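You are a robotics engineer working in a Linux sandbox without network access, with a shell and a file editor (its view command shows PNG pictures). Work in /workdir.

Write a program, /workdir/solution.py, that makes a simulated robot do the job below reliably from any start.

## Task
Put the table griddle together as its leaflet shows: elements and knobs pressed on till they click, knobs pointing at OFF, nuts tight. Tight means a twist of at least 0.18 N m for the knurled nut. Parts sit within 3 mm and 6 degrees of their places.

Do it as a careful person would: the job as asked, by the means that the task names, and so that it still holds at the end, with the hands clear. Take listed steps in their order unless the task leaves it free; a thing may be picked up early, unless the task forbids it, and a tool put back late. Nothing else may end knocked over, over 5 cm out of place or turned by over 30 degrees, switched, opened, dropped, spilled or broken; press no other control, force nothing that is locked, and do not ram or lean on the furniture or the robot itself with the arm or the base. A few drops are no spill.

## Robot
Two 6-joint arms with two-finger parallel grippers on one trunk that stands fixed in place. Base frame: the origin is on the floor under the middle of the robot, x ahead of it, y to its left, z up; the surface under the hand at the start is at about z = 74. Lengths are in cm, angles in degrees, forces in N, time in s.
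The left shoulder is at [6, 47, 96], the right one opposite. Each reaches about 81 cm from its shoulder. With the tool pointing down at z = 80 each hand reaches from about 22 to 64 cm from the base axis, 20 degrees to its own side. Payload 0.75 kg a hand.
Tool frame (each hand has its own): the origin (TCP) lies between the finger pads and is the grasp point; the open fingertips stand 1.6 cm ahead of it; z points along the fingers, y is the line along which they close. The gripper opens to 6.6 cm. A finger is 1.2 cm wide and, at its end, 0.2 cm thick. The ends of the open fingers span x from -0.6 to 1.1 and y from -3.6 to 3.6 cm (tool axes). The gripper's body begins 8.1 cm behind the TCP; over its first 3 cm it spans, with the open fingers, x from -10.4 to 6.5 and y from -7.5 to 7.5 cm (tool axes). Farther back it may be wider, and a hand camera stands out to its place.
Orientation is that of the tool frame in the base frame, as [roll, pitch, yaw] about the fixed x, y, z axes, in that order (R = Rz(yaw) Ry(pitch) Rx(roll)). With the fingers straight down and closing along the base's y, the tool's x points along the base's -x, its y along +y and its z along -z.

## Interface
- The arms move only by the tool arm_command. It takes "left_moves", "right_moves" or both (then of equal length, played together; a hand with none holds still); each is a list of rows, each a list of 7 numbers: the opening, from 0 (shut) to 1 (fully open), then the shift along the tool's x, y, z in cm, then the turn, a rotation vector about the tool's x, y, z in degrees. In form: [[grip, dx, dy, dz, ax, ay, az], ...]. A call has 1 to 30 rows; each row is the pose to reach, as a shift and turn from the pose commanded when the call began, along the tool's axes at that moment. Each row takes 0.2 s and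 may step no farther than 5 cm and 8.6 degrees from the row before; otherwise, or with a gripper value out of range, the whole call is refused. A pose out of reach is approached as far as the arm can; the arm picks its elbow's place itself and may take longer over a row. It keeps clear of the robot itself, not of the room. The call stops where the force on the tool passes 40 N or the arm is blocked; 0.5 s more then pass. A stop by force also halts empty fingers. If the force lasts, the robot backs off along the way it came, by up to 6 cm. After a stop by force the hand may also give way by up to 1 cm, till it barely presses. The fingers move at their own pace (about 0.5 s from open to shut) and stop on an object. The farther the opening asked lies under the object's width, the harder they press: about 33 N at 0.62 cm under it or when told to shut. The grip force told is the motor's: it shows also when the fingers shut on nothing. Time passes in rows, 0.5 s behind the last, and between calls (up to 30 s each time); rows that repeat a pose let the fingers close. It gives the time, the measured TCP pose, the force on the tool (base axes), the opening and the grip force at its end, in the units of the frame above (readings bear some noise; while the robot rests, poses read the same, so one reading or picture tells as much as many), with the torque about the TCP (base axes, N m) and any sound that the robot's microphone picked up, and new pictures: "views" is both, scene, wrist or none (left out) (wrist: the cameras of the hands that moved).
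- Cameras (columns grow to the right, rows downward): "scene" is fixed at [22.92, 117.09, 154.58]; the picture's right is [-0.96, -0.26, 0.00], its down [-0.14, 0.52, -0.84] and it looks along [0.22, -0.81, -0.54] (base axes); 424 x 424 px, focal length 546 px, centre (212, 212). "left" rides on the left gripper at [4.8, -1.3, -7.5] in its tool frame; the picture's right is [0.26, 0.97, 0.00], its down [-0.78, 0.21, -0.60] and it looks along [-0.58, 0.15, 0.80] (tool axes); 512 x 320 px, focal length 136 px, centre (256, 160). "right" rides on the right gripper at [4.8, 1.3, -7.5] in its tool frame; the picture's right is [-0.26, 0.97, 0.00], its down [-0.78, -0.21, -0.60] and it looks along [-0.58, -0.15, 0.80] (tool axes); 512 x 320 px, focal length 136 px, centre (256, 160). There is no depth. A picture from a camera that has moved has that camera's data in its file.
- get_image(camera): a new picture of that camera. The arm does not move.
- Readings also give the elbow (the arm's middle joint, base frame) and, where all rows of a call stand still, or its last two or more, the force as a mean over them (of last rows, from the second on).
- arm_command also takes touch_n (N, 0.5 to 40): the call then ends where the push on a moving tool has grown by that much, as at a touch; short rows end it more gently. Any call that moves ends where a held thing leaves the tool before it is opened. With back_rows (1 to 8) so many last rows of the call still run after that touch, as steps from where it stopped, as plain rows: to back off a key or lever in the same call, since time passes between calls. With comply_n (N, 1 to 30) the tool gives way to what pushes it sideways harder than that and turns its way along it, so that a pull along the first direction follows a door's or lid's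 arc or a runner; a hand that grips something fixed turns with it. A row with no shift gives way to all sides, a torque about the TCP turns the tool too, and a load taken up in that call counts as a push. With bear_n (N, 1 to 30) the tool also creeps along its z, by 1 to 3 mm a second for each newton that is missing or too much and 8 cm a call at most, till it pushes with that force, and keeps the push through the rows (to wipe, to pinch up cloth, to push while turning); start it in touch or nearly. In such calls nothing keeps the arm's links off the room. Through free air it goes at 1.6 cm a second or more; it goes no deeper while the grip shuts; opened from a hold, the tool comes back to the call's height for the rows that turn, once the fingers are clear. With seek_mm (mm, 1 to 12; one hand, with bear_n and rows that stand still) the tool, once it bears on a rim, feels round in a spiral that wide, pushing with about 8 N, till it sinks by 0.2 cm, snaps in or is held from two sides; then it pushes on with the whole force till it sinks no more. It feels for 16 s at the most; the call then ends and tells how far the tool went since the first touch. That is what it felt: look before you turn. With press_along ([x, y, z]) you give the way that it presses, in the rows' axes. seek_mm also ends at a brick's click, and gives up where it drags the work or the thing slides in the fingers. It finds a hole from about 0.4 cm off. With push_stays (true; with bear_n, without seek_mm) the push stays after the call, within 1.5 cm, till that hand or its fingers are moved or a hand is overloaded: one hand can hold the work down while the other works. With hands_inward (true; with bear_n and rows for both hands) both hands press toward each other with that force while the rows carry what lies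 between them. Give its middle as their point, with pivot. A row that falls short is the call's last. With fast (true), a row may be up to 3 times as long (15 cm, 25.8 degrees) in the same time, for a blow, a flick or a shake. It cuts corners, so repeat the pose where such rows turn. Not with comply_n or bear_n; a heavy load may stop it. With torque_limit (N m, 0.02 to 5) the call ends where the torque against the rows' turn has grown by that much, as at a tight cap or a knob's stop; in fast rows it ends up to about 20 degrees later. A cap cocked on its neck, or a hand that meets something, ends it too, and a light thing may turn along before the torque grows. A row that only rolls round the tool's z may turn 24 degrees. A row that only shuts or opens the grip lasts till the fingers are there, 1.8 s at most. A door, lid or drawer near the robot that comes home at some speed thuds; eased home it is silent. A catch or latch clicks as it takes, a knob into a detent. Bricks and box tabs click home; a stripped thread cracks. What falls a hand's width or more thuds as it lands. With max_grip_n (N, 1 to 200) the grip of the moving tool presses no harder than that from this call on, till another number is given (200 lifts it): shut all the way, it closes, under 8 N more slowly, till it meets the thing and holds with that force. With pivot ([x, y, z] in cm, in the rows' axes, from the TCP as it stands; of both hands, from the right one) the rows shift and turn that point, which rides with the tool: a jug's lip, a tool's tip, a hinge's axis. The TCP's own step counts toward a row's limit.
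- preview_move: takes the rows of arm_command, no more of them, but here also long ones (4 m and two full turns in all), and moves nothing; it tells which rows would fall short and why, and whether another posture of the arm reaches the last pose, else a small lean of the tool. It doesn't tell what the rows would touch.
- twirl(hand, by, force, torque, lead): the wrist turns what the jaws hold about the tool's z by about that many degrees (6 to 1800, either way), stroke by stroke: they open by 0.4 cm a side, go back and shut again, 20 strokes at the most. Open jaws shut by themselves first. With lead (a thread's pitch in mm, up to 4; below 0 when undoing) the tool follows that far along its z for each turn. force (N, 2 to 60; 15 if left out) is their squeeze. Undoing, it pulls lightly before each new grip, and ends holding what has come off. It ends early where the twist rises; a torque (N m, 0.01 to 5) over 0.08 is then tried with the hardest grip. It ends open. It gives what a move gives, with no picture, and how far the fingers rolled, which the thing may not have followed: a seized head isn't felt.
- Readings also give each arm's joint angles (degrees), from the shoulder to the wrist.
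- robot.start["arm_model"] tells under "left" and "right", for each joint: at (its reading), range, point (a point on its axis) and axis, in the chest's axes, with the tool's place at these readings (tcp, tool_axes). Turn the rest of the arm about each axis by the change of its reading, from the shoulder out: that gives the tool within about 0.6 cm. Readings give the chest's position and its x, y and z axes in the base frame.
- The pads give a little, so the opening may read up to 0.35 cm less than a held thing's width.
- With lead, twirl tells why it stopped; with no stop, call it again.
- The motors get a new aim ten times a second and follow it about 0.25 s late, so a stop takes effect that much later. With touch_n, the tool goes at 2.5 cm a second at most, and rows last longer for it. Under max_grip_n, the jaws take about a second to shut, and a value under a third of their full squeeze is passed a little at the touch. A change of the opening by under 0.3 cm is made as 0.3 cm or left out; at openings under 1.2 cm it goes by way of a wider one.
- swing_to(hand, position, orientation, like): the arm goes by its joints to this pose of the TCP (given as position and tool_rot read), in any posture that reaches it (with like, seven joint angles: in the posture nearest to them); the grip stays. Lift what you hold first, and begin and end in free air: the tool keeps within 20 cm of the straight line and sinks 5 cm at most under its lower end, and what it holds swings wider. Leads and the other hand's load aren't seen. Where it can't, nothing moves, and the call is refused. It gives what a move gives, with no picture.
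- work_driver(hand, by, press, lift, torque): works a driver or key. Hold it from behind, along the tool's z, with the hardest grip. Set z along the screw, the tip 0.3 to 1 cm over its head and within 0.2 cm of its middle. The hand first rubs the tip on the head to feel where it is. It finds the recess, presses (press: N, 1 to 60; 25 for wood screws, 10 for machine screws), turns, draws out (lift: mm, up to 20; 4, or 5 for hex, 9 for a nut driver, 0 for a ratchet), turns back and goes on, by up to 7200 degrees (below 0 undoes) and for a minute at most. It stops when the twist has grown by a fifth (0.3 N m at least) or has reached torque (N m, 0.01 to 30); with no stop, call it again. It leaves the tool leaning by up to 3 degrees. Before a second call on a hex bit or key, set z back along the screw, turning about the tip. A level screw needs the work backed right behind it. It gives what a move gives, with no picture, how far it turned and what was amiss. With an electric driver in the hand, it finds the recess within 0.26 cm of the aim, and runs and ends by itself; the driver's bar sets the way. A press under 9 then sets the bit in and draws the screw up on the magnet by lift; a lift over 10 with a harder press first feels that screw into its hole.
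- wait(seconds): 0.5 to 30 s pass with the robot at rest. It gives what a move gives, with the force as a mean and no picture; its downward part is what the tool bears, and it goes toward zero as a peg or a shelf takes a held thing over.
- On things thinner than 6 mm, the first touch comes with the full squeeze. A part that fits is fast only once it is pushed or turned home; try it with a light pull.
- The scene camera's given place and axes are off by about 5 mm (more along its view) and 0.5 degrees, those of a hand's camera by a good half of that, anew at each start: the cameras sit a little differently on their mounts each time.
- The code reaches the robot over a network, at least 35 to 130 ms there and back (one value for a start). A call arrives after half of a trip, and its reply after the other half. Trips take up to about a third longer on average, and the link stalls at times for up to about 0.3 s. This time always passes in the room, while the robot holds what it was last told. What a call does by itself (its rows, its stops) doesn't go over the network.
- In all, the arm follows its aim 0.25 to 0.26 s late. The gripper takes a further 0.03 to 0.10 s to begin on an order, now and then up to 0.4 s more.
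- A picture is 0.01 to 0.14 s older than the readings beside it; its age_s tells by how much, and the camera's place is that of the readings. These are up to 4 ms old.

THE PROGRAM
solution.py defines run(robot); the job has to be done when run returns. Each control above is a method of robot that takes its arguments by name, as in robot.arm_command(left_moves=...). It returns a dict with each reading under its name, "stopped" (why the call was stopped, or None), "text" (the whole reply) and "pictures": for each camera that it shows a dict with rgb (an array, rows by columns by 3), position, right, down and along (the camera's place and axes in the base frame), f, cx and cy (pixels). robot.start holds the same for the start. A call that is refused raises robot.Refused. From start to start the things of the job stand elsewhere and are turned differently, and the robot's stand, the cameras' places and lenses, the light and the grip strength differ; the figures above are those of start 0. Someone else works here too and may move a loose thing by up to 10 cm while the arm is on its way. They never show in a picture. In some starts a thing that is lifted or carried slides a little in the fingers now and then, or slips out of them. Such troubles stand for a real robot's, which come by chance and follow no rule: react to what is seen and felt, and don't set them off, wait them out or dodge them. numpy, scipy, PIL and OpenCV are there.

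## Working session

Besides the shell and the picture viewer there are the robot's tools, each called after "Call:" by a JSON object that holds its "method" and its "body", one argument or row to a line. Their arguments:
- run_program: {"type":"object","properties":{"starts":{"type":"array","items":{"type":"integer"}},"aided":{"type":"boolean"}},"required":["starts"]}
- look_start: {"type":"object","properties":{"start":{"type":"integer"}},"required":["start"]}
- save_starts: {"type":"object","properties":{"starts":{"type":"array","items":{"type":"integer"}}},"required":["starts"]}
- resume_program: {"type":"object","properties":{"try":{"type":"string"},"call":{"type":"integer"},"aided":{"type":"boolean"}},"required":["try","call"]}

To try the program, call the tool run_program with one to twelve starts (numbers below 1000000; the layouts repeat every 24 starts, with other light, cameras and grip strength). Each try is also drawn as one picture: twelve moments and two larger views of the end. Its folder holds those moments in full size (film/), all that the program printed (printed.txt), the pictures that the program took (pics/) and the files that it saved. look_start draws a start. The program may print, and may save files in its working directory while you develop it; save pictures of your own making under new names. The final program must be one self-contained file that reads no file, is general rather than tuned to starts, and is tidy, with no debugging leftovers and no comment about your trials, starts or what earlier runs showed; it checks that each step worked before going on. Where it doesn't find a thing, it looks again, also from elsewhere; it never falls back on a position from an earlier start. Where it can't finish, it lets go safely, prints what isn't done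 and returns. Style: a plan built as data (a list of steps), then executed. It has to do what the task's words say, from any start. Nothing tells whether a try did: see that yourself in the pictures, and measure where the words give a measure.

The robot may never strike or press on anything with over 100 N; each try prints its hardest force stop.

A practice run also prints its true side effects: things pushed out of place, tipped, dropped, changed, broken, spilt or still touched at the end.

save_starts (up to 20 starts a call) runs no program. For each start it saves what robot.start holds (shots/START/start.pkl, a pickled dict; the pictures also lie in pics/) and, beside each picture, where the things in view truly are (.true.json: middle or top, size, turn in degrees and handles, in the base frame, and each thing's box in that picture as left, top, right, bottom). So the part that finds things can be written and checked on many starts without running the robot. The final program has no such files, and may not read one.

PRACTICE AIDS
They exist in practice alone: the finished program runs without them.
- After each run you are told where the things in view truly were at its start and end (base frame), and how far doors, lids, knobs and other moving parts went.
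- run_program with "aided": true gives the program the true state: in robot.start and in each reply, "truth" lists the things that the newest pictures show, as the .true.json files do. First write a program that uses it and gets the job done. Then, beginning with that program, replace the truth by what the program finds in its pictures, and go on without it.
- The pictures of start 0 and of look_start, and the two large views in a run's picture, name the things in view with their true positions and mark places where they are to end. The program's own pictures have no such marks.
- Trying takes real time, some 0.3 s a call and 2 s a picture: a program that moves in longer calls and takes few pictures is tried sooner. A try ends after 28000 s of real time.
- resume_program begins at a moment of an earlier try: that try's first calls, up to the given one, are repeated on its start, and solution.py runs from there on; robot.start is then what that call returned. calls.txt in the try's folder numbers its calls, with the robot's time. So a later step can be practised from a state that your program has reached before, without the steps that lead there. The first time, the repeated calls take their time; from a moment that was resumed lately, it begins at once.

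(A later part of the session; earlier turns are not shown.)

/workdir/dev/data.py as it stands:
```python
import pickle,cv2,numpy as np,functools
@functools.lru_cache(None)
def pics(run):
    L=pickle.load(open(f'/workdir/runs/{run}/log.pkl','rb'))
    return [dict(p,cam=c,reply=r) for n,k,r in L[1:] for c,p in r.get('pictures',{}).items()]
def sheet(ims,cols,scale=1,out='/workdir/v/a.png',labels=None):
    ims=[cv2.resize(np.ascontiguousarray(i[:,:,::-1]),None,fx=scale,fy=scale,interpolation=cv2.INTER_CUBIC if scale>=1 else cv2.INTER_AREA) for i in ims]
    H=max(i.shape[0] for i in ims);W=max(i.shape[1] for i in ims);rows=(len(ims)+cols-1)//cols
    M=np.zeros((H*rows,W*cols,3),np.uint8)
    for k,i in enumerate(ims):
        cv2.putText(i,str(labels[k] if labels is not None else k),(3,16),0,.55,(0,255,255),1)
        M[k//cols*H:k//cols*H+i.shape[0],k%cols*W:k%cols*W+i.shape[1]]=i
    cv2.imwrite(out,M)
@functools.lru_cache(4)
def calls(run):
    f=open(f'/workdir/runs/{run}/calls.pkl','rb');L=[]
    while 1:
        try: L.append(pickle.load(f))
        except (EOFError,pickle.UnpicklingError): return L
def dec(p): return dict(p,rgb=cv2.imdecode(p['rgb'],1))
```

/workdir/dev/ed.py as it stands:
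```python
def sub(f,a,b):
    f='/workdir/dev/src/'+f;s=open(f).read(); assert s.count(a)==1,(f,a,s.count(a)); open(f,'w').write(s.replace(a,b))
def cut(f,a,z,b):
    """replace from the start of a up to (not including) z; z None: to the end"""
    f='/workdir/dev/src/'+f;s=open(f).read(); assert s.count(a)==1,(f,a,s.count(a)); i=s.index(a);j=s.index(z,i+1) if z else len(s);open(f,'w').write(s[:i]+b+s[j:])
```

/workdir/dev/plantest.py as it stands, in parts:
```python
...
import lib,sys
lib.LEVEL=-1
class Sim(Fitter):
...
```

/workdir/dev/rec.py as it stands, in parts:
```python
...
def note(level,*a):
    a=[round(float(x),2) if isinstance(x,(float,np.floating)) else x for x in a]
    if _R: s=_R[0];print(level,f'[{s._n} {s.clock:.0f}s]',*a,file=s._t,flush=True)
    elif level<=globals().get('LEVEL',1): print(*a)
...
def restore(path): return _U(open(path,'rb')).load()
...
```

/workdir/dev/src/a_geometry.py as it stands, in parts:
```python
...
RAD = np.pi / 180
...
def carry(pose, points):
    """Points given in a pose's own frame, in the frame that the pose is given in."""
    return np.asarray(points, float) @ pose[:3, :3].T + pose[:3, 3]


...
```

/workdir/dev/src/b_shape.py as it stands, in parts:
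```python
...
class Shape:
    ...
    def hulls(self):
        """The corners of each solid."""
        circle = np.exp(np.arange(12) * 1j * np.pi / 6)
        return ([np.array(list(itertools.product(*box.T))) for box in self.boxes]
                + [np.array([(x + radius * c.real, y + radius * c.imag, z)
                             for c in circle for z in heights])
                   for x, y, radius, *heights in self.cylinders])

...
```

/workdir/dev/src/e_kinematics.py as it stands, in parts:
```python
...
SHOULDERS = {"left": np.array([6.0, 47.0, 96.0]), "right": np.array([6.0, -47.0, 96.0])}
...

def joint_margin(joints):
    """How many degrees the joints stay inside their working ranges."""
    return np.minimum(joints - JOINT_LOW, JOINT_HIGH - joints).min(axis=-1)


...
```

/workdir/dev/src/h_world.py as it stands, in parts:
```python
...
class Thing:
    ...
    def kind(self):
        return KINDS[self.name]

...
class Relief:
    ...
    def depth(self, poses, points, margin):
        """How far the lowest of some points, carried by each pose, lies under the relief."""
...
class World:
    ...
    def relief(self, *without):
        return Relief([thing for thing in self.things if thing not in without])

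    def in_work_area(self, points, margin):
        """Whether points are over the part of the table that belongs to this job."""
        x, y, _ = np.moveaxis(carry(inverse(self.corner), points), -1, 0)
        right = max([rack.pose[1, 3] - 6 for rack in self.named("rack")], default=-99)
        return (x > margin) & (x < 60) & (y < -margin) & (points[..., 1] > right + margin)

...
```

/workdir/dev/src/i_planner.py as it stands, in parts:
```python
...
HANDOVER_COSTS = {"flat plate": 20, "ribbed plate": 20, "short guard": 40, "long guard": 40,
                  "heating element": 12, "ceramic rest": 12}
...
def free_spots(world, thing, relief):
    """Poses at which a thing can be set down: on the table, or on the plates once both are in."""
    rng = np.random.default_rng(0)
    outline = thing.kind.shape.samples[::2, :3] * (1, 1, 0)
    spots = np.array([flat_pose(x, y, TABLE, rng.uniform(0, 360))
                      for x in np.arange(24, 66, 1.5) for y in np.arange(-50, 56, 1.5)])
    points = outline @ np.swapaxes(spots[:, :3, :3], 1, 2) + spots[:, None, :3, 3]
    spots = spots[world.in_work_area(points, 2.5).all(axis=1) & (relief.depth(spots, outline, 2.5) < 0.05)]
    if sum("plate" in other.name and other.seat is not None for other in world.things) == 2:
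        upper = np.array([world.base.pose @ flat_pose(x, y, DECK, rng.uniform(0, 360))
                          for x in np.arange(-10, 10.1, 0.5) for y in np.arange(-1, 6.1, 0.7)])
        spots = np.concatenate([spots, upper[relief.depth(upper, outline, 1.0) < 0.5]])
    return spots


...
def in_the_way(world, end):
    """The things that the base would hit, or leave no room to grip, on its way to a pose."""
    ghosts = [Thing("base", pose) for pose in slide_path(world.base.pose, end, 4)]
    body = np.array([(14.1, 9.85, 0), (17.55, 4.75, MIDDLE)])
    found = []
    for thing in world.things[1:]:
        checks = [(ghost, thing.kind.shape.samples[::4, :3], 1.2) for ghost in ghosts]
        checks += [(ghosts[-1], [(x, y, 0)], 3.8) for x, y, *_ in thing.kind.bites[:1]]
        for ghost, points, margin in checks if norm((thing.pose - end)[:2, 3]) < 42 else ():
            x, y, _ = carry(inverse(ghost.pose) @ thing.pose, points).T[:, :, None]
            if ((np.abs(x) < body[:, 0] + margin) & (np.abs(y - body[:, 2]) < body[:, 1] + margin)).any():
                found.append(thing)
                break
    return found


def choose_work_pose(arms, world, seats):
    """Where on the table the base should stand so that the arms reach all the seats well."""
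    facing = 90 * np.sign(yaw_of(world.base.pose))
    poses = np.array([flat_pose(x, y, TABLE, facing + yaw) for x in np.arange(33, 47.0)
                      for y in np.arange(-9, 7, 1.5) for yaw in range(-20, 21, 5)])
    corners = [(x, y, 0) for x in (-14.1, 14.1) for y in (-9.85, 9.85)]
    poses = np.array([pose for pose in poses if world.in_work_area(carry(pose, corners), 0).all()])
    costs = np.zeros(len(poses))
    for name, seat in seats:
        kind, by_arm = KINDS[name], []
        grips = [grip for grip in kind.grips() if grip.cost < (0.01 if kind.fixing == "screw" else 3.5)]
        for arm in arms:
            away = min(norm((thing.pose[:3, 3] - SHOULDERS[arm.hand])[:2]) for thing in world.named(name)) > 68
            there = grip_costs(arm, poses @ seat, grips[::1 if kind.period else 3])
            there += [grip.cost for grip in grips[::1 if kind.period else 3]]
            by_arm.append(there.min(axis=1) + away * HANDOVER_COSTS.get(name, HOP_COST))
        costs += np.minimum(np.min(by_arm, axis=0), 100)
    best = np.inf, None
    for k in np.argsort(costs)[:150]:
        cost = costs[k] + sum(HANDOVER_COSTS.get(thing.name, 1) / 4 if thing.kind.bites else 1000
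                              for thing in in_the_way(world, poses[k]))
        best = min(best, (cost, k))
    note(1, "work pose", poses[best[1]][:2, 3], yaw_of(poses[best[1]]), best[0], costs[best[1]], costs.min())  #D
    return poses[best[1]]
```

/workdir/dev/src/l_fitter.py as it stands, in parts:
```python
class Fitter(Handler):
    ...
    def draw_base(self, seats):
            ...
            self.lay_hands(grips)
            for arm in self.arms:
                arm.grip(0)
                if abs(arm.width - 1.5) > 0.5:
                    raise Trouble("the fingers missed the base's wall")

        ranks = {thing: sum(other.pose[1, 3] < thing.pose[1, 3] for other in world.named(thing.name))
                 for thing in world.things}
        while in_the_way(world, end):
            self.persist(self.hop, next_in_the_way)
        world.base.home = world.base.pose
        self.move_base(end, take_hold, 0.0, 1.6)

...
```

```bash
cd /workdir/dev && sed -i "s/^lib.LEVEL=-1/lib.LEVEL=-1;view=None/" plantest.py && (python plantest.py 24 1 3 4 5 6 7 > o1 2>&1 & python plantest.py 8 9 11 12 13 14 15 > o2 2>&1; wait; cat o1 o2)
```

```text
Traceback (most recent call last):
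  File "/workdir/dev/plantest.py", line 23, in <module>
    try: getattr(w,act.__name__)(*args)
         ~~~~~~~~~~~~~~~~~~~~~~~^^^^^^^
  File "/workdir/dev/src/l_fitter.py", line 94, in draw_base
    end = choose_work_pose(self.arms, world, seats)
  File "/workdir/dev/src/i_planner.py", line 145, in choose_work_pose
    there = grip_costs(arm, poses @ seat, grips[::1 if kind.period else 3])
  File "/workdir/dev/src/i_planner.py", line 34, in grip_costs
    costs = reach_costs(arm, tools)
  File "/workdir/dev/src/i_planner.py", line 24, in reach_costs
    joints = arm.joints_at(farther)
  File "/workdir/dev/src/f_arm.py", line 42, in joints_at
    return joints_for(self.hand, poses) - self.known.offsets
           ~~~~~~~~~~^^^^^^^^^^^^^^^^^^
  File "/workdir/dev/src/e_kinematics.py", line 44, in joints_for
    forearm = Rotation.from_euler("ZY", np.stack([waist, shoulder + elbow], axis=-1)).as_matrix()
              ~~~~~~~~~~~~~~~~~~~^^^^^^^^^^^^^^^^^^^^^^^^^^^^^^^^^^^^^^^^^^^^^^^^^^^^
  File "scipy/spatial/transform/_rotation.pyx", line 1428, in scipy.spatial.transform._rotation.Rotation.from_euler
  File "scipy/spatial/transform/_rotation.pyx", line 541, in scipy.spatial.transform._rotation._format_angles
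ValueError: Expected `angles` to be at most 2-dimensional with width equal to number of axes specified, got (573, 82, 2) for shape
Traceback (most recent call last):
  File "/workdir/dev/plantest.py", line 23, in <module>
    try: getattr(w,act.__name__)(*args)
         ~~~~~~~~~~~~~~~~~~~~~~~^^^^^^^
  File "/workdir/dev/src/l_fitter.py", line 94, in draw_base
    end = choose_work_pose(self.arms, world, seats)
  File "/workdir/dev/src/i_planner.py", line 145, in choose_work_pose
    there = grip_costs(arm, poses @ seat, grips[::1 if kind.period else 3])
  File "/workdir/dev/src/i_planner.py", line 34, in grip_costs
    costs = reach_costs(arm, tools)
  File "/workdir/dev/src/i_planner.py", line 24, in reach_costs
    joints = arm.joints_at(farther)
  File "/workdir/dev/src/f_arm.py", line 42, in joints_at
    return joints_for(self.hand, poses) - self.known.offsets
           ~~~~~~~~~~^^^^^^^^^^^^^^^^^^
  File "/workdir/dev/src/e_kinematics.py", line 44, in joints_for
    forearm = Rotation.from_euler("ZY", np.stack([waist, shoulder + elbow], axis=-1)).as_matrix()
              ~~~~~~~~~~~~~~~~~~~^^^^^^^^^^^^^^^^^^^^^^^^^^^^^^^^^^^^^^^^^^^^^^^^^^^^
  File "scipy/spatial/transform/_rotation.pyx", line 1428, in scipy.spatial.transform._rotation.Rotation.from_euler
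  File "scipy/spatial/transform/_rotation.pyx", line 541, in scipy.spatial.transform._rotation._format_angles
ValueError: Expected `angles` to be at most 2-dimensional with width equal to number of axes specified, got (671, 82, 2) for shape
```

```bash
cd /workdir/dev && python - <<'E'
from ed import *
cut('e_kinematics.py','    forearm = Rotation.from_euler("ZY"','\n\ndef joint_margin','''    x, y, z = np.moveaxis(poses[..., :3, :3], (-2, -1), (0, 1))
    x, y = np.cos(waist) * x + np.sin(waist) * y, np.cos(waist) * y - np.sin(waist) * x
    cos, sin = np.cos(shoulder + elbow), np.sin(shoulder + elbow)
    x, z = cos * x - sin * z, cos * z + sin * x
    return np.stack([waist, shoulder, elbow, np.arctan2(y[2], x[2]),
                     np.arccos(np.clip(z[2], -1, 1)), np.arctan2(z[1], -z[0])], axis=-1) / RAD
''')
E
(python plantest.py 24 1 3 4 5 6 7 > o1 2>&1 & python plantest.py 8 9 11 12 13 14 15 > o2 2>&1; wait; cat o1 o2)
```

```text
Still running in the background as job /tmp/bash_jobs.1000/b82c64fe014b (pid 3471).
```

```bash
cd /workdir/dev && kill -- -$(cat /tmp/bash_jobs.1000/b82c64fe014b/pid); cat o1 o2; sed -i 's/^lib.LEVEL=-1;/lib.LEVEL=int(os.environ.get("L",-1));/' plantest.py; L=1 timeout 40 python -u plantest.py 24 | head -30
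```

```text
24 (55,4,-94) cpu 8 picks 28 greas:r12->(64,-35) pin:l0->(63,44) knob:l0->(33,14) knob:l0->(51,44) lock:r18->(64,-29) lock:l6->(33,20) !!the heating element can't be moved out of the base's way!! ceram:r12->(36,-4) ceram:l18 ceram:r24 heati:r12->(39,-4) heati:l30 !!no grip takes the heating element to its place!! ribbe:l6 flat:l36 lock:l30 lock:r42 side:l6 side:l42s-14->(34,-2) side:r12 knurl:l0 !!no grip takes the knurled nut to its place!! !!no grip takes the short guard to its place!! short:r18 !!no grip takes the long guard to its place!! greas:r12 knob:l12 knob:l6 knob:l0 pin:l12->(36,-2)
work pose [39. -9.] -90.0 24.56 17.06 17.06
clear [('heating element', inf), ('heating element', inf), ('grease cup', 7.5)]
clear [('heating element', inf), ('heating element', inf), ('pin block', 9.0)]
clear [('heating element', inf), ('heating element', inf), ('knob', 7.7)]
clear [('heating element', inf), ('heating element', inf), ('knob', 7.1)]
clear [('heating element', inf), ('heating element', inf), ('lock pin', 10.1)]
clear [('heating element', inf), ('heating element', inf), ('lock pin', 7.2)]
clear [('heating element', inf), ('heating element', inf)]
choose 1.92 [(inf, None), (inf, None), (8.9, 'right'), (10.5, 'right')]
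choose 1.92 [(2.1, 'left'), (inf, None)]
choose 3.82 [(4.5, 'right')]
choose 2.38 [(inf, None), (inf, None), (9.7, 'right'), (9.6, 'right')]
choose 2.38 [(inf, None), (2.5, 'left')]
choose inf [(inf, None)]
choose 0.48 [(0.6, 'left')]
choose 1.42 [(4.3, 'left')]
choose 2.15 [(inf, None), (2.4, 'left')]
choose 3.84 [(4.2, 'right')]
choose 0.31 [(inf, None), (0.4, 'left')]
choose 0.66 [(inf, None), (17.7, 'left')]
choose 0.66 [(0.7, 'right')]
choose 0.89 [(4.7, 'left'), (inf, None)]
choose inf [(inf, None)]
choose 0.36 [(inf, None), (inf, None)]
choose 0.91 [(1.2, 'right'), (1.0, 'right')]
choose inf [(inf, None)]
choose 0.32 [(0.8, 'right')]
choose 0.75 [(1.0, 'left'), (0.9, 'left'), (1.0, 'left')]
choose 0.18 [(0.6, 'left'), (0.6, 'left')]
choose 0.06 [(0.6, 'left')]Traceback (most recent call last):
  File "/workdir/dev/plantest.py", line 23, in <module>
    try: getattr(w,act.__name__)(*args)
         ~~~~~~~~~~~~~~~~~~~~~~~^^^^^^^
  File "/workdir/dev/src/l_fitter.py", line 152, in put_back
    self.bring([thing], Goal(self.arms, thing.kind, thing.home, self.world.relief(thing)),
    ~~~~~~~~~~^^^^^^^^^^^^^^^^^^^^^^^^^^^^^^^^^^^^^^^^^^^^^^^^^^^^^^^^^^^^^^^^^^^^^^^^^^^^
               lambda arm, twin: self.set_down(arm, arm.load.home @ twin))
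               ^^^^^^^^^^^^^^^^^^^^^^^^^^^^^^^^^^^^^^^^^^^^^^^^^^^^^^^^^^^
  File "/workdir/dev/src/k_skills.py", line 155, in bring
    self.persist(action, lambda: self.choose(things, goal))
    ~~~~~~~~~~~~^^^^^^^^^^^^^^^^^^^^^^^^^^^^^^^^^^^^^^^^^^^
  File "/workdir/dev/plantest.py", line 18, in persist
    if action(*things()): return
               ~~~~~~^^
  File "/workdir/dev/src/k_skills.py", line 155, in <lambda>
    self.persist(action, lambda: self.choose(things, goal))
                                 ~~~~~~~~~~~^^^^^^^^^^^^^^
  File "/workdir/dev/src/k_skills.py", line 135, in choose
    note(1, "choose", least, [(round(float(c.cost), 1), c.arm and c.arm.hand) for _, c in options])  #D
    ~~~~^^^^^^^^^^^^^^^^^^^^^^^^^^^^^^^^^^^^^^^^^^^^^^^^^^^^^^^^^^^^^^^^^^^^^^^^^^^^^^^^^^^^^^^^^^^
  File "<string>", line 25, in note
BrokenPipeError: [Errno 32] Broken pipe
```

```bash
cd /workdir/dev && cat >> lib.py <<'E'
def topmap(world,extra=(),sc=5):
    im=np.full((75*sc,120*sc,3),40,np.uint8);P=lambda p:np.c_[(60-p[:,1])*sc,(90-p[:,0])*sc].astype(np.int32)
    cv2.polylines(im,[P(carry(world.corner,[(60,0,0),(0,0,0),(0,-120,0)]))],0,(255,255,255))
    for s in SHOULDERS.values():
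        for r in (58,68): cv2.circle(im,tuple(P(s[None])[0].tolist()),r*sc,(70,70,120))
    for t,c in [(t,(200,200,0)) for t in world.things]+[(t,(0,160,255)) for t in extra]:
        for h in t.kind.shape.hulls(): cv2.polylines(im,[cv2.convexHull(P(carry(t.pose,h)))],1,c)
    return im
view=None
def getw(st):
    w=restore(f'/workdir/dev/w/{st}.pkl');return w[0] if isinstance(w,tuple) else w
E
cat > t.py <<'E'
from lib import *
ims=[];S='24 1 3 4 5 6 7 8 9'.split()
for s in S:
    w=getw(s);ims.append(topmap(w.world,[Thing('base',choose_work_pose(w.arms,w.world,SEATS))]))
sheet(ims,3,labels=S)
E
timeout 200 python t.py
```

```text
work pose [39. -9.] -90.0 24.56 17.06 17.06
work pose [36.  -4.5] 105.0 15.65 14.15 14.05
work pose [34. -6.] 95.0 21.66 14.91 14.91
work pose [35. -6.] -85.0 22.13 14.63 13.91
work pose [34. -9.] -90.0 15.35 13.85 13.85
work pose [35.  -4.5] -80.0 24.25 19.75 18.56
work pose [39. -9.] -90.0 24.19 16.94 16.94
work pose [38.  -7.5] -90.0 18.67 16.92 16.16
work pose [35.  -4.5] -80.0 16.48 14.73 13.56
```

View /workdir/v/a.png

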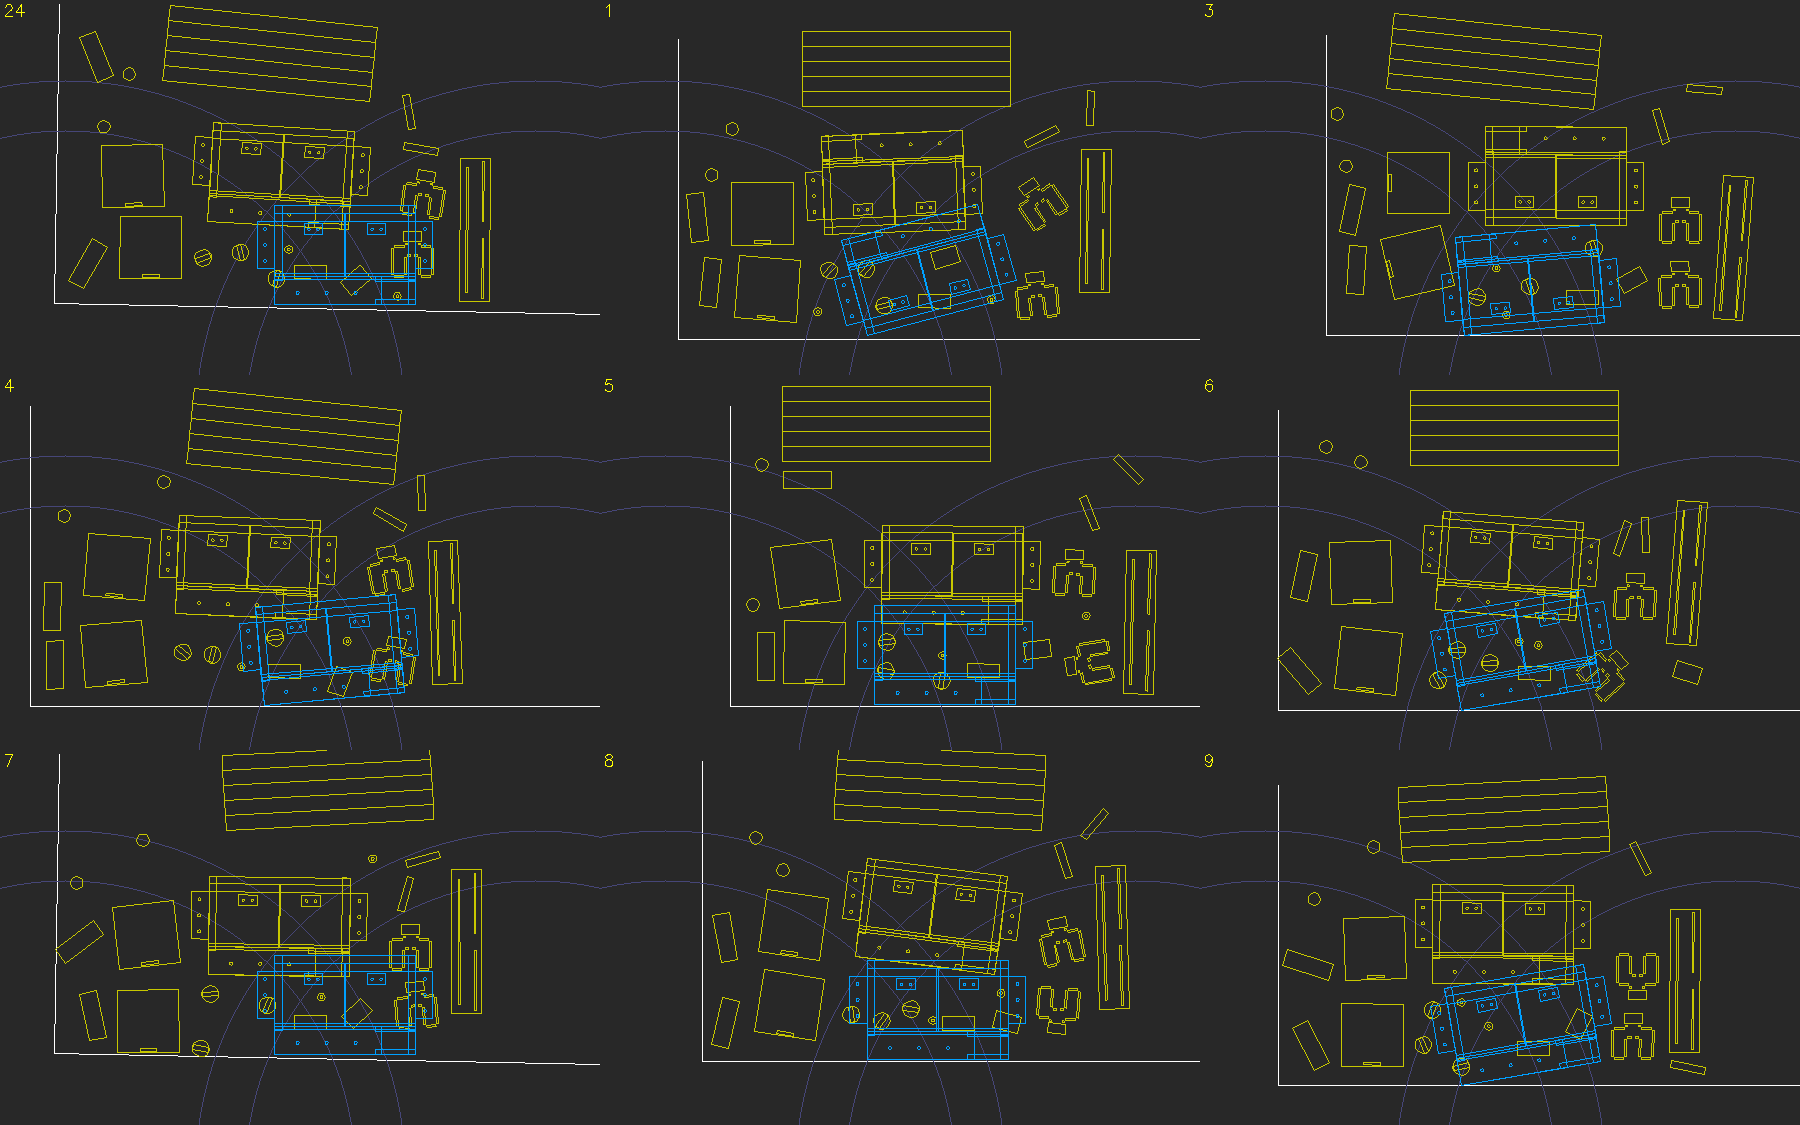

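```bash
cd /workdir/dev && python - <<'E'
from ed import *
sub('i_planner.py','[(x, y, 0)], 3.8)','[(x, y, 0)], 2.9)')
sub('i_planner.py','HANDOVER_COSTS.get(thing.name, 1) / 4 if','HANDOVER_COSTS.get(thing.name, 1) if')
sub('l_fitter.py','''        while in_the_way(world, end):
            self.persist''','''        for _ in range(len(world.things)):
            if in_the_way(world, end):
                self.persist''')
E
(timeout 200 python plantest.py 24 1 3 4 5 6 7 > o1 2>&1 & timeout 200 python plantest.py 8 9 11 12 13 14 15 > o2 2>&1; wait; cat o1 o2)
```

```text
24 (55,4,-94) cpu 6 picks 26 greas:r12->(64,-35) pin:l0->(63,44) knob:l0->(52,44) lock:l6->(33,20) !!the heating element can't be moved out of the base's way!! ceram:r12->(36,-4) ceram:l18 ceram:r24 heati:r12->(39,-4) heati:l30 !!no grip takes the heating element to its place!! ribbe:l6 flat:l36 lock:l30 lock:r42 side:l6 side:l42s-14->(34,-2) side:r12 knurl:l0 !!no grip takes the knurled nut to its place!! !!no grip takes the short guard to its place!! short:r18 !!no grip takes the long guard to its place!! greas:r12 knob:l12 knob:l6 knob:l0 pin:l12->(36,-2)
1 (53,1,92) cpu 7 picks 29 greas:l24->(60,24) pin:r12->(27,-38) knob:r6->(57,-22) knob:l6->(62,40) knob:l6->(58,31) lock:r0->(26,-17) BASE(36,-4,105) ceram:r18 ceram:r12 heati:r0 heati:r12 ribbe:l24 flat:l0 lock:r0 lock:l0 side:l0->(32,0^) side:r0 side:l6 knurl:l0->(32,-0^) knurl:r0 knurl:l12->(50,24) knurl:l0 short:r0 short:r12 long:r0 greas:l6 knob:l18 knob:r0 knob:l42 BASE(53,1,92) pin:r12->(30,-7)
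3 (55,-11,90) cpu 10 picks 32 greas:r0->(57,-38) pin:r6->(62,-47) knob:r12->(64,-38) knob:l0->(27,25) lock:r0->(38,-30) lock:l6->(27,18) knob:l18->(63,26) !!the ribbed plate can't be moved out of the base's way!! ceram:r18 ceram:r36s-42->(39,-22) ceram:r24 heati:r0 heati:r12 ribbe:l0->(34,6) ribbe:r18 !!no grip takes the flat plate to its place!! lock:r0 lock:l24 side:l0->(33,1) side:r6 side:l18 knurl:l6->(27,-2) knurl:r0 !!no grip takes the knurled nut to its place!! short:r0 short:r30 long:r0 !!no grip takes the grease cup to its place!! knob:r36 knob:l0->(30,6) knob:r24 knob:l18->(34,-2) knob:r18 pin:r6->(30,-17)
4 (52,10,-92) cpu 9 picks 30 greas:l12->(28,25) pin:l12->(64,34) knob:l0->(56,48) knob:l12->(64,42) lock:r6->(62,-30) lock:l0->(27,18) !!the heating element can't be moved out of the base's way!! ceram:r18->(33,4) ceram:l0 ceram:r18->(36,-4) ceram:l18 heati:r0->(32,-2) heati:l12 heati:r6->(36,-0) heati:l36 ribbe:l12 flat:l12 lock:l12 lock:r48 side:l0 side:l6->(30,6) side:r18 knurl:l0 !!no grip takes the knurled nut to its place!! !!no grip takes the short guard to its place!! short:r18 !!no grip takes the long guard to its place!! greas:l12 knob:l0 knob:l0 knob:l12 pin:l12->(31,3)
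5 (50,-10,-90) cpu 5 picks 29 greas:r6->(60,-32) pin:r6->(62,-47) knob:r0->(39,-32) knob:l6->(60,30) knob:l12->(62,24) lock:r6->(27,-28) BASE(34,-9,-90) ceram:r6 ceram:r24->(54,-26) ceram:r0 heati:r6 heati:r6 ribbe:l0 flat:l30 lock:r6 lock:r0 side:l0 side:l42s42->(39,-7^) side:r0 knurl:l0 knurl:l36->(36,-11^) knurl:r0 short:r12 short:r6 long:r0 greas:r6 knob:r0 knob:l6 knob:l12 BASE(50,-10,-90) pin:r6->(31,-17)
6 (52,-2,-95) cpu 8 picks 38 pin:l12->(62,37) knob:r0->(27,-30) knob:l0->(39,37) knob:l12->(63,31) lock:l12->(28,16) lock:r0->(38,-26) !!the heating element can't be moved out of the base's way!! ceram:r6->(36,-4) ceram:l18 ceram:r6 heati:r0->(30,-6) heati:l36 heati:r18 ribbe:l12 flat:l0->(44,24) flat:l0->(44,24) flat:l0->(44,24) flat:l0->(44,24) flat:l0->(44,24) flat:l0->(44,24) flat:l0->(44,24) flat:l0->(44,24) !!loops!! lock:l36 lock:r24 side:l12 side:l6->(32,2) side:r6 knurl:l36->(57,30) knurl:l0 knurl:l42->(33,-5) knurl:r0 !!no grip takes the short guard to its place!! short:r6 !!no grip takes the long guard to its place!! greas:r6 knob:r0 knob:l6 knob:l6 pin:l12->(30,-7)
7 (55,4,-91) cpu 5 picks 25 knob:l24->(63,38) knob:l12->(64,30) lock:l18->(38,20) !!the heating element can't be moved out of the base's way!! ceram:r18->(36,7) ceram:l12 !!no grip takes the ceramic rest to its place!! heati:r12->(34,8) heati:l24 !!no grip takes the heating element to its place!! ribbe:l6 flat:l36 lock:l30 lock:r42 side:l6 side:l0->(34,10) side:r24 knurl:l0 !!no grip takes the knurled nut to its place!! !!no grip takes the short guard to its place!! short:r24 !!no grip takes the long guard to its place!! greas:r6 knob:l12 knob:l6 knob:l18 pin:r6->(35,-2)
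8 (57,-6,-97) cpu 8 picks 34 greas:r0->(33,-41) pin:r6->(63,-29) knob:l18->(64,31) lock:r0->(32,-26) lock:r0->(60,-35) !!the knob can't be moved out of the base's way!! !!no grip takes the ceramic rest to its place!! ceram:r18 !!no grip takes the heating element to its place!! heati:r24 ribbe:l0->(39,22) ribbe:l0->(39,22) ribbe:l0->(39,22) ribbe:l0->(39,22) ribbe:l0->(39,22) ribbe:l0->(39,22) ribbe:l0->(39,22) ribbe:l0->(39,22) !!loops!! !!no grip takes the flat plate to its place!! !!no grip takes the lock pin to its place!! lock:r24 side:l30 side:l12->(36,-4) side:r6 !!no grip takes the knurled nut to its place!! knurl:l24->(36,-5) knurl:r0 !!no grip takes the short guard to its place!! short:r6 !!no grip takes the long guard to its place!! greas:r6 knob:r12 knob:l30 knob:l18 pin:r24->(35,-12)
9 (53,-1,-90) cpu 5 picks 28 greas:r0->(56,-26) pin:l12->(40,38) knob:l0->(54,38) knob:r12->(64,-38) lock:l6->(60,31) lock:r6->(27,-18) BASE(37,-4,-75) ceram:r24 ceram:r12 heati:r12 heati:r6 ribbe:l0 flat:l24 lock:l6 lock:r0 side:l0 side:l6->(37,2^) side:r6 knurl:l0 knurl:l36->(41,-8^) knurl:r0 short:r24 short:r0 long:r12 greas:r0 knob:r12 knob:l0 knob:l12 BASE(53,-1,-90) pin:l12->(30,-7)
11 (58,6,-88) cpu 9 picks 33 knob:r18->(33,-23) knob:l12->(64,43) lock:l0->(46,24) lock:r12->(51,-24) !!the heating element can't be moved out of the base's way!! ceram:l24 !!no grip takes the ceramic rest to its place!! heati:r6->(48,-12) heati:r6->(48,-12) heati:r6->(48,-12) heati:r6->(48,-12) heati:r6->(48,-12) heati:r6->(48,-12) heati:r6->(48,-12) heati:r6->(48,-12) !!loops!! !!no grip takes the heating element to its place!! ribbe:l12 !!no grip takes the flat plate to its place!! lock:l36 !!no grip takes the lock pin to its place!! side:l12 side:l0->(36,10) side:r30 !!no grip takes the knurled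 nut to its place!! !!no grip takes the knurled nut to its place!! !!no grip takes the short guard to its place!! short:r30 !!no grip takes the long guard to its place!! greas:r18 knob:l18 knob:l0 knob:r12->(42,-0) knob:l12 pin:r6->(36,-1)
12 (52,-0,-92) cpu 6 picks 32 greas:r0->(40,-28) pin:l12->(62,34) ceram:r24->(63,-24) knob:l0->(27,18) knob:r12->(28,-34) knob:l6->(63,40) lock:r0->(45,-23) lock:l6->(60,26) BASE(35,-3,-80) ceram:r18 ceram:r30s-28->(60,-17) ceram:r18 heati:r18 heati:r6 ribbe:l6 flat:l18 lock:l6 lock:r0 side:l0 side:l6->(35,4^) side:r6 knurl:l18->(50,22) knurl:l0 knurl:l24->(36,-4^) knurl:r0 short:r24 short:r0 long:r12 greas:r6 knob:r6 knob:l6 knob:l12 BASE(52,-0,-92) pin:l12->(31,-7)
13 (54,0,-91) cpu 6 picks 30 pin:r6->(32,-38) knob:l0->(48,38) knob:l0->(57,38) knob:l6->(62,32) !!the grease cup can't be moved out of the base's way!! ceram:r0->(28,-4) ceram:l18 ceram:r18 heati:r6->(36,-0) heati:l36 heati:r0->(50,-24) heati:r36 ribbe:l12 flat:l0->(34,13) flat:r24 lock:l42 lock:r36 side:l6 side:l36s-14->(32,-2) side:r12 knurl:l18->(56,26) knurl:l0 knurl:l36->(38,-4) knurl:r0 !!no grip takes the short guard to its place!! short:r12 !!no grip takes the long guard to its place!! greas:r0 knob:l24 knob:l12 knob:l6 pin:r6->(31,-7)
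14 (55,4,95) cpu 6 picks 27 greas:l24->(62,43) pin:r6->(58,-18) lock:r6->(32,-10) lock:l0->(32,20) !!the knob can't be moved out of the base's way!! !!no grip takes the ceramic rest to its place!! ceram:r18->(36,-4) ceram:l18 heati:r18 heati:r12->(38,1) heati:l6 !!no grip takes the ribbed plate to its place!! flat:l24 lock:r12 lock:l0 side:l6->(38,1) side:r12 side:l0 !!no grip takes the knurled nut to its place!! knurl:l24->(52,26) knurl:l0 short:r12 !!no grip takes the short guard to its place!! long:r18 greas:l24 knob:l42 !!no grip takes the knob to its place!! !!no grip takes the knob to its place!! pin:r6->(35,-2)
15 (56,-5,-93) cpu 6 picks 33 greas:r6->(63,-35) knob:r6->(34,-42) lock:r18->(32,12) knob:l12s-14->(63,26) !!the pin block can't be moved out of the base's way!! !!no grip takes the ceramic rest to its place!! ceram:r12 !!no grip takes the heating element to its place!! heati:r24 ribbe:l30 flat:l6->(50,22) flat:l6->(50,22) flat:l6->(50,22) flat:l6->(50,22) flat:l6->(50,22) flat:l6->(50,22) flat:l6->(50,22) flat:l6->(50,22) !!loops!! lock:l48 lock:r30 side:l18 side:l6->(34,-0) side:r6 !!no grip takes the knurled nut to its place!! knurl:l24->(32,-5) knurl:r0 !!no grip takes the short guard to its place!! short:r6 !!no grip takes the long guard to its place!! greas:r6 knob:r6 knob:l24 knob:l12 pin:r0->(35,-12)
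```

```bash
cd /workdir/dev && python - <<'E'
from ed import *
cut('i_planner.py','    best = np.inf, None\n','    note(1, "work pose"','''    best = np.inf, 0
    for k in np.argsort(costs):
        if costs[k] < best[0]:
            clearing = sum(HANDOVER_COSTS.get(thing.name, 1) * (3 if "rest" not in thing.name else 0.3)
                           if thing.name in HANDOVER_COSTS else 1 if thing.kind.bites else 1000
                           for thing in in_the_way(world, poses[k]))
            best = min(best, (costs[k] + clearing, k))
''')
sub('i_planner.py','for x in np.arange(24, 66, 1.5) for y in np.arange(-50, 56, 1.5)])','for x in np.arange(23, 72, 1.2) for y in np.arange(-56, 56, 1.2)])')
sub('i_planner.py','world.in_work_area(points, 2.5).all(axis=1) & (relief.depth(spots, outline, 2.5) < 0.05)]','world.in_work_area(points, 1.8).all(axis=1) & (relief.depth(spots, outline, 2.25) < 0.05)]')
E
(timeout 200 python plantest.py 24 1 3 4 5 6 7 > o1 2>&1 & timeout 200 python plantest.py 8 9 11 12 13 14 15 > o2 2>&1; wait; cat o1 o2 | cut -c1-620)
```

```text
24 (55,4,-94) cpu 5 picks 29 greas:r12->(64,-34) pin:l6->(55,45) knob:l0->(33,18) knob:l0->(47,44) lock:l6->(42,46) BASE(42,-2,-80) ceram:r18 ceram:r18 heati:r6->(58,-27) heati:r30 heati:r12s42->(59,-24) heati:r12 ribbe:l0 flat:l24 lock:l6 lock:r12 side:l0 side:l42s-14->(44,-7^) side:r0 knurl:l0 knurl:l42->(45,-6^) knurl:r0 !!no grip takes the short guard to its place!! short:r0 long:r30 greas:r12 knob:l12 knob:l0 knob:l6 BASE(55,4,-94) pin:l6->(36,-2)
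1 (53,1,92) cpu 8 picks 30 greas:l24->(59,26) pin:r0->(40,-28) knob:r6->(58,-31) knob:l6->(61,40) knob:r18->(58,-21) lock:r0->(25,-18) BASE(36,-4,105) ceram:r18 ceram:r12 heati:r0 heati:r12 ribbe:l24 flat:l0 lock:r0 lock:l0 side:l0->(33,-0^) side:r0 side:l6 knurl:l0->(32,0^) knurl:r0 knurl:l12->(46,18) knurl:l0 short:r0 short:r12 long:r0 greas:l6 knob:r6 knob:r0 knob:l6->(34,-0^) knob:r0 BASE(53,1,92) pin:r0->(30,-7)
3 (55,-11,90) cpu 16 picks 41 knob:r0->(27,-9) knob:l0->(27,10) knob:r6->(27,-24) lock:r0->(25,-15) lock:r6->(25,-2) BASE(42,-9,110) ceram:r12 ceram:r36s-42->(55,-30) ceram:r6 heati:r6 heati:r0 !!no grip takes the ribbed plate to its place!! flat:l12 lock:r0 lock:r0 side:l6->(51,12) side:l18->(52,9) side:l30->(54,4) side:l30->(54,4) side:l30->(54,4) side:l30->(54,4) side:l30->(54,4) side:l30->(54,4) !!loops!! side:l0 knurl:l6->(51,12) knurl:l12->(51,12) knurl:l12->(51,12) knurl:l12->(51,12) knurl:l12->(51,12) knurl:l12->(51,12) knurl:l12->(51,12) knurl:l12->(51,12) !!loops!! knurl:l0 short:r0 short:r6 long:r0 gre
4 (52,10,-92) cpu 8 picks 30 greas:r12->(63,-31) pin:l0->(54,48) knob:l0->(33,26) knob:r12->(42,-19) knob:l12->(63,33) lock:r18->(57,-12) lock:l0->(39,27) BASE(36,3,-80) ceram:r24 ceram:r18 heati:r24s-14->(64,-22) heati:r42 heati:r6 ribbe:l12 flat:l6 lock:l0 lock:r18 side:l0 side:l6->(35,4^) side:r6 knurl:l0 knurl:l30->(40,-6^) knurl:r0 !!no grip takes the short guard to its place!! short:r0 long:r30 greas:r6 knob:r0 knob:l0 knob:l12 BASE(52,10,-92) pin:l0->(31,3)
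5 (50,-10,-90) cpu 8 picks 29 greas:r6->(61,-46) pin:r6->(61,-32) knob:r0->(41,-32) knob:l0->(53,30) knob:l6->(59,29) lock:r0->(36,-31) BASE(34,-9,-90) ceram:r6 ceram:r30->(49,-21) ceram:r0 heati:r6 heati:r6 ribbe:l0 flat:l30 lock:r6 lock:r0 side:l0 side:l42s42->(36,-14^) side:r0 knurl:l0 knurl:l36->(40,-8^) knurl:r0 short:r12 short:r6 long:r0 greas:r6 knob:r12 knob:l0 knob:l6 BASE(50,-10,-90) pin:r18->(31,-17)
6 (52,-2,-95) cpu 8 picks 29 pin:r0->(35,-30) knob:r6->(27,-8) knob:l0->(27,12) knob:l0->(39,39) lock:r0->(25,-2) lock:r0->(28,-13) BASE(40,-3,-70) ceram:r12 ceram:r6 heati:r18 heati:r6 ribbe:l0 flat:l24 lock:l6 lock:r6 side:l0 side:l12->(39,-0^) side:r6 knurl:l36->(42,8^) knurl:l0 knurl:l42->(45,-8^) knurl:r0 short:r24 short:r0 long:r30 greas:r6 knob:r0 knob:l0 knob:l12 BASE(52,-2,-95) pin:r0->(30,-7)
7 (55,4,-91) cpu 6 picks 30 greas:l30->(66,28) pin:l12->(64,38) knob:l24->(70,39) knob:r18->(31,-31) lock:l18->(36,21) BASE(41,0,-80) ceram:r24 ceram:r48s42->(60,-16) ceram:r18 heati:r12->(61,-24) heati:r36 heati:r6 ribbe:l0 flat:l18 lock:l6 lock:r42->(48,-6^) lock:r12 side:l0 side:l0->(40,1^) side:r6 knurl:l0 knurl:l30->(43,-6^) knurl:r0 !!no grip takes the short guard to its place!! short:r0 long:r30 greas:l24 knob:r0 knob:l0 knob:l24 BASE(55,4,-91) pin:l12->(35,-2)
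8 (57,-6,-97) cpu 7 picks 30 greas:r6->(33,-44) pin:r12->(63,-30) knob:r6->(33,-38) knob:l0->(31,12) knob:l6->(61,33) lock:r0->(31,-25) lock:r0->(59,-36) BASE(38,-8,-90) ceram:r18 !!no grip takes the ceramic rest to its place!! heati:r12 heati:r6 ribbe:l0 flat:l30 lock:r12 lock:r0 side:l0 side:l6->(39,-0^) side:r6 knurl:l24->(48,16) knurl:l0 knurl:l36->(41,-9^) knurl:r0 short:r18 short:r0 long:r6 greas:r6 knob:r6 knob:l12 knob:l6 BASE(57,-6,-97) pin:r12->(35,-12)
9 (53,-1,-90) cpu 7 picks 28 greas:r0->(55,-26) pin:r12->(65,-37) knob:l0->(41,39) knob:l0->(53,38) lock:l0->(25,11) lock:r6->(25,-13) BASE(37,-4,-75) ceram:r24 ceram:r12 heati:r12 heati:r6 ribbe:l0 flat:l24 lock:l6 lock:r0 side:l0 side:l6->(36,3^) side:r6 knurl:l0 knurl:l36->(41,-8^) knurl:r0 short:r24 short:r0 long:r12 greas:r0 knob:l12 knob:l0 knob:l12 BASE(53,-1,-90) pin:r12->(30,-7)
11 (58,6,-88) cpu 7 picks 28 greas:r0->(34,-24) pin:l18->(65,44) ceram:l24->(69,38) knob:l0->(46,41) knob:l18->(66,32) lock:l0->(40,20) lock:r12->(53,-22) !!the heating element can't be moved out of the base's way!! ceram:l24 !!no grip takes the ceramic rest to its place!! heati:r0->(36,-7) heati:l36 !!no grip takes the heating element to its place!! ribbe:l12 !!no grip takes the flat plate to its place!! lock:l36 !!no grip takes the lock pin to its place!! side:l12 side:l0->(34,9) side:r30 !!no grip takes the knurled nut to its place!! !!no grip takes the knurled nut to its place!! !!no grip takes the short guar
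12 (52,-0,-92) cpu 8 picks 32 greas:r0->(40,-26) pin:r6->(28,-36) ceram:r18->(61,-28) knob:l0->(27,17) knob:l6->(59,36) knob:l6->(60,28) lock:r0->(46,-25) lock:l0->(31,18) BASE(35,-3,-80) ceram:r12 ceram:r30s-28->(61,-20) ceram:r18 heati:r18 heati:r6 ribbe:l6 flat:l18 lock:l0 lock:r0 side:l0 side:l6->(35,3^) side:r6 knurl:l18->(39,7^) knurl:l0 knurl:l24->(37,-6^) knurl:r0 short:r24 short:r0 long:r12 greas:r6 knob:l0 knob:l6 knob:l12 BASE(52,-0,-92) pin:r12->(31,-7)
13 (54,0,-91) cpu 6 picks 28 greas:r6->(31,-38) pin:l12->(51,38) knob:l6->(59,36) knob:r12->(65,-32) knob:l12->(64,40) BASE(37,-4,-75) ceram:r6 ceram:r12 heati:r12 heati:r0 ribbe:l0 flat:l24 lock:r18 lock:r0 side:l0 side:l36s-14->(39,-10^) side:r0 knurl:l18->(46,18) knurl:l0 knurl:l36->(41,-8^) knurl:r0 short:r24 short:r0 long:r12 greas:r6 knob:r12 knob:l0 knob:l12 BASE(54,0,-91) pin:l12->(31,-7)
14 (55,4,95) cpu 9 picks 38 greas:l24->(60,44) pin:r12->(59,-19) knob:l12->(67,45) knob:l18->(67,38) knob:r12->(31,-12) lock:r6->(30,-6) lock:l0->(34,21) BASE(42,2,110) ceram:r18 ceram:r36->(60,-10) ceram:r30->(60,-10) ceram:r30->(60,-10) ceram:r30->(60,-10) ceram:r30->(60,-10) ceram:r30->(60,-10) ceram:r30->(60,-10) ceram:r30->(60,-10) !!loops!! heati:r0 heati:r6 ribbe:l24 flat:l0 lock:r0 lock:l0 side:l0->(36,1^) side:r6 side:l0 knurl:l24->(42,-5^) knurl:r0 knurl:l30->(54,30) knurl:l0 short:r0 short:r30 long:r0 greas:l6 knob:l18 knob:r24 knob:l36 BASE(55,4,95) pin:r12->(35,-2)
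15 (56,-5,-93) cpu 8 picks 29 greas:r6->(34,-45) knob:r6->(60,-36) knob:l6->(31,10) lock:r0->(30,-27) pin:l36->(69,15) BASE(39,-9,-90) ceram:r6 ceram:r42s-42->(55,-21) ceram:r6 heati:r6 heati:r0 ribbe:l6 flat:l36 lock:r12 lock:r6 side:l0 side:l12->(41,-2^) side:r0 knurl:l24->(46,15) knurl:l0 knurl:l30->(41,-6^) knurl:r0 short:r24 short:r0 long:r6 greas:r6 knob:r6 knob:l12 knob:l12 BASE(56,-5,-93) pin:l36->(35,-12)
```

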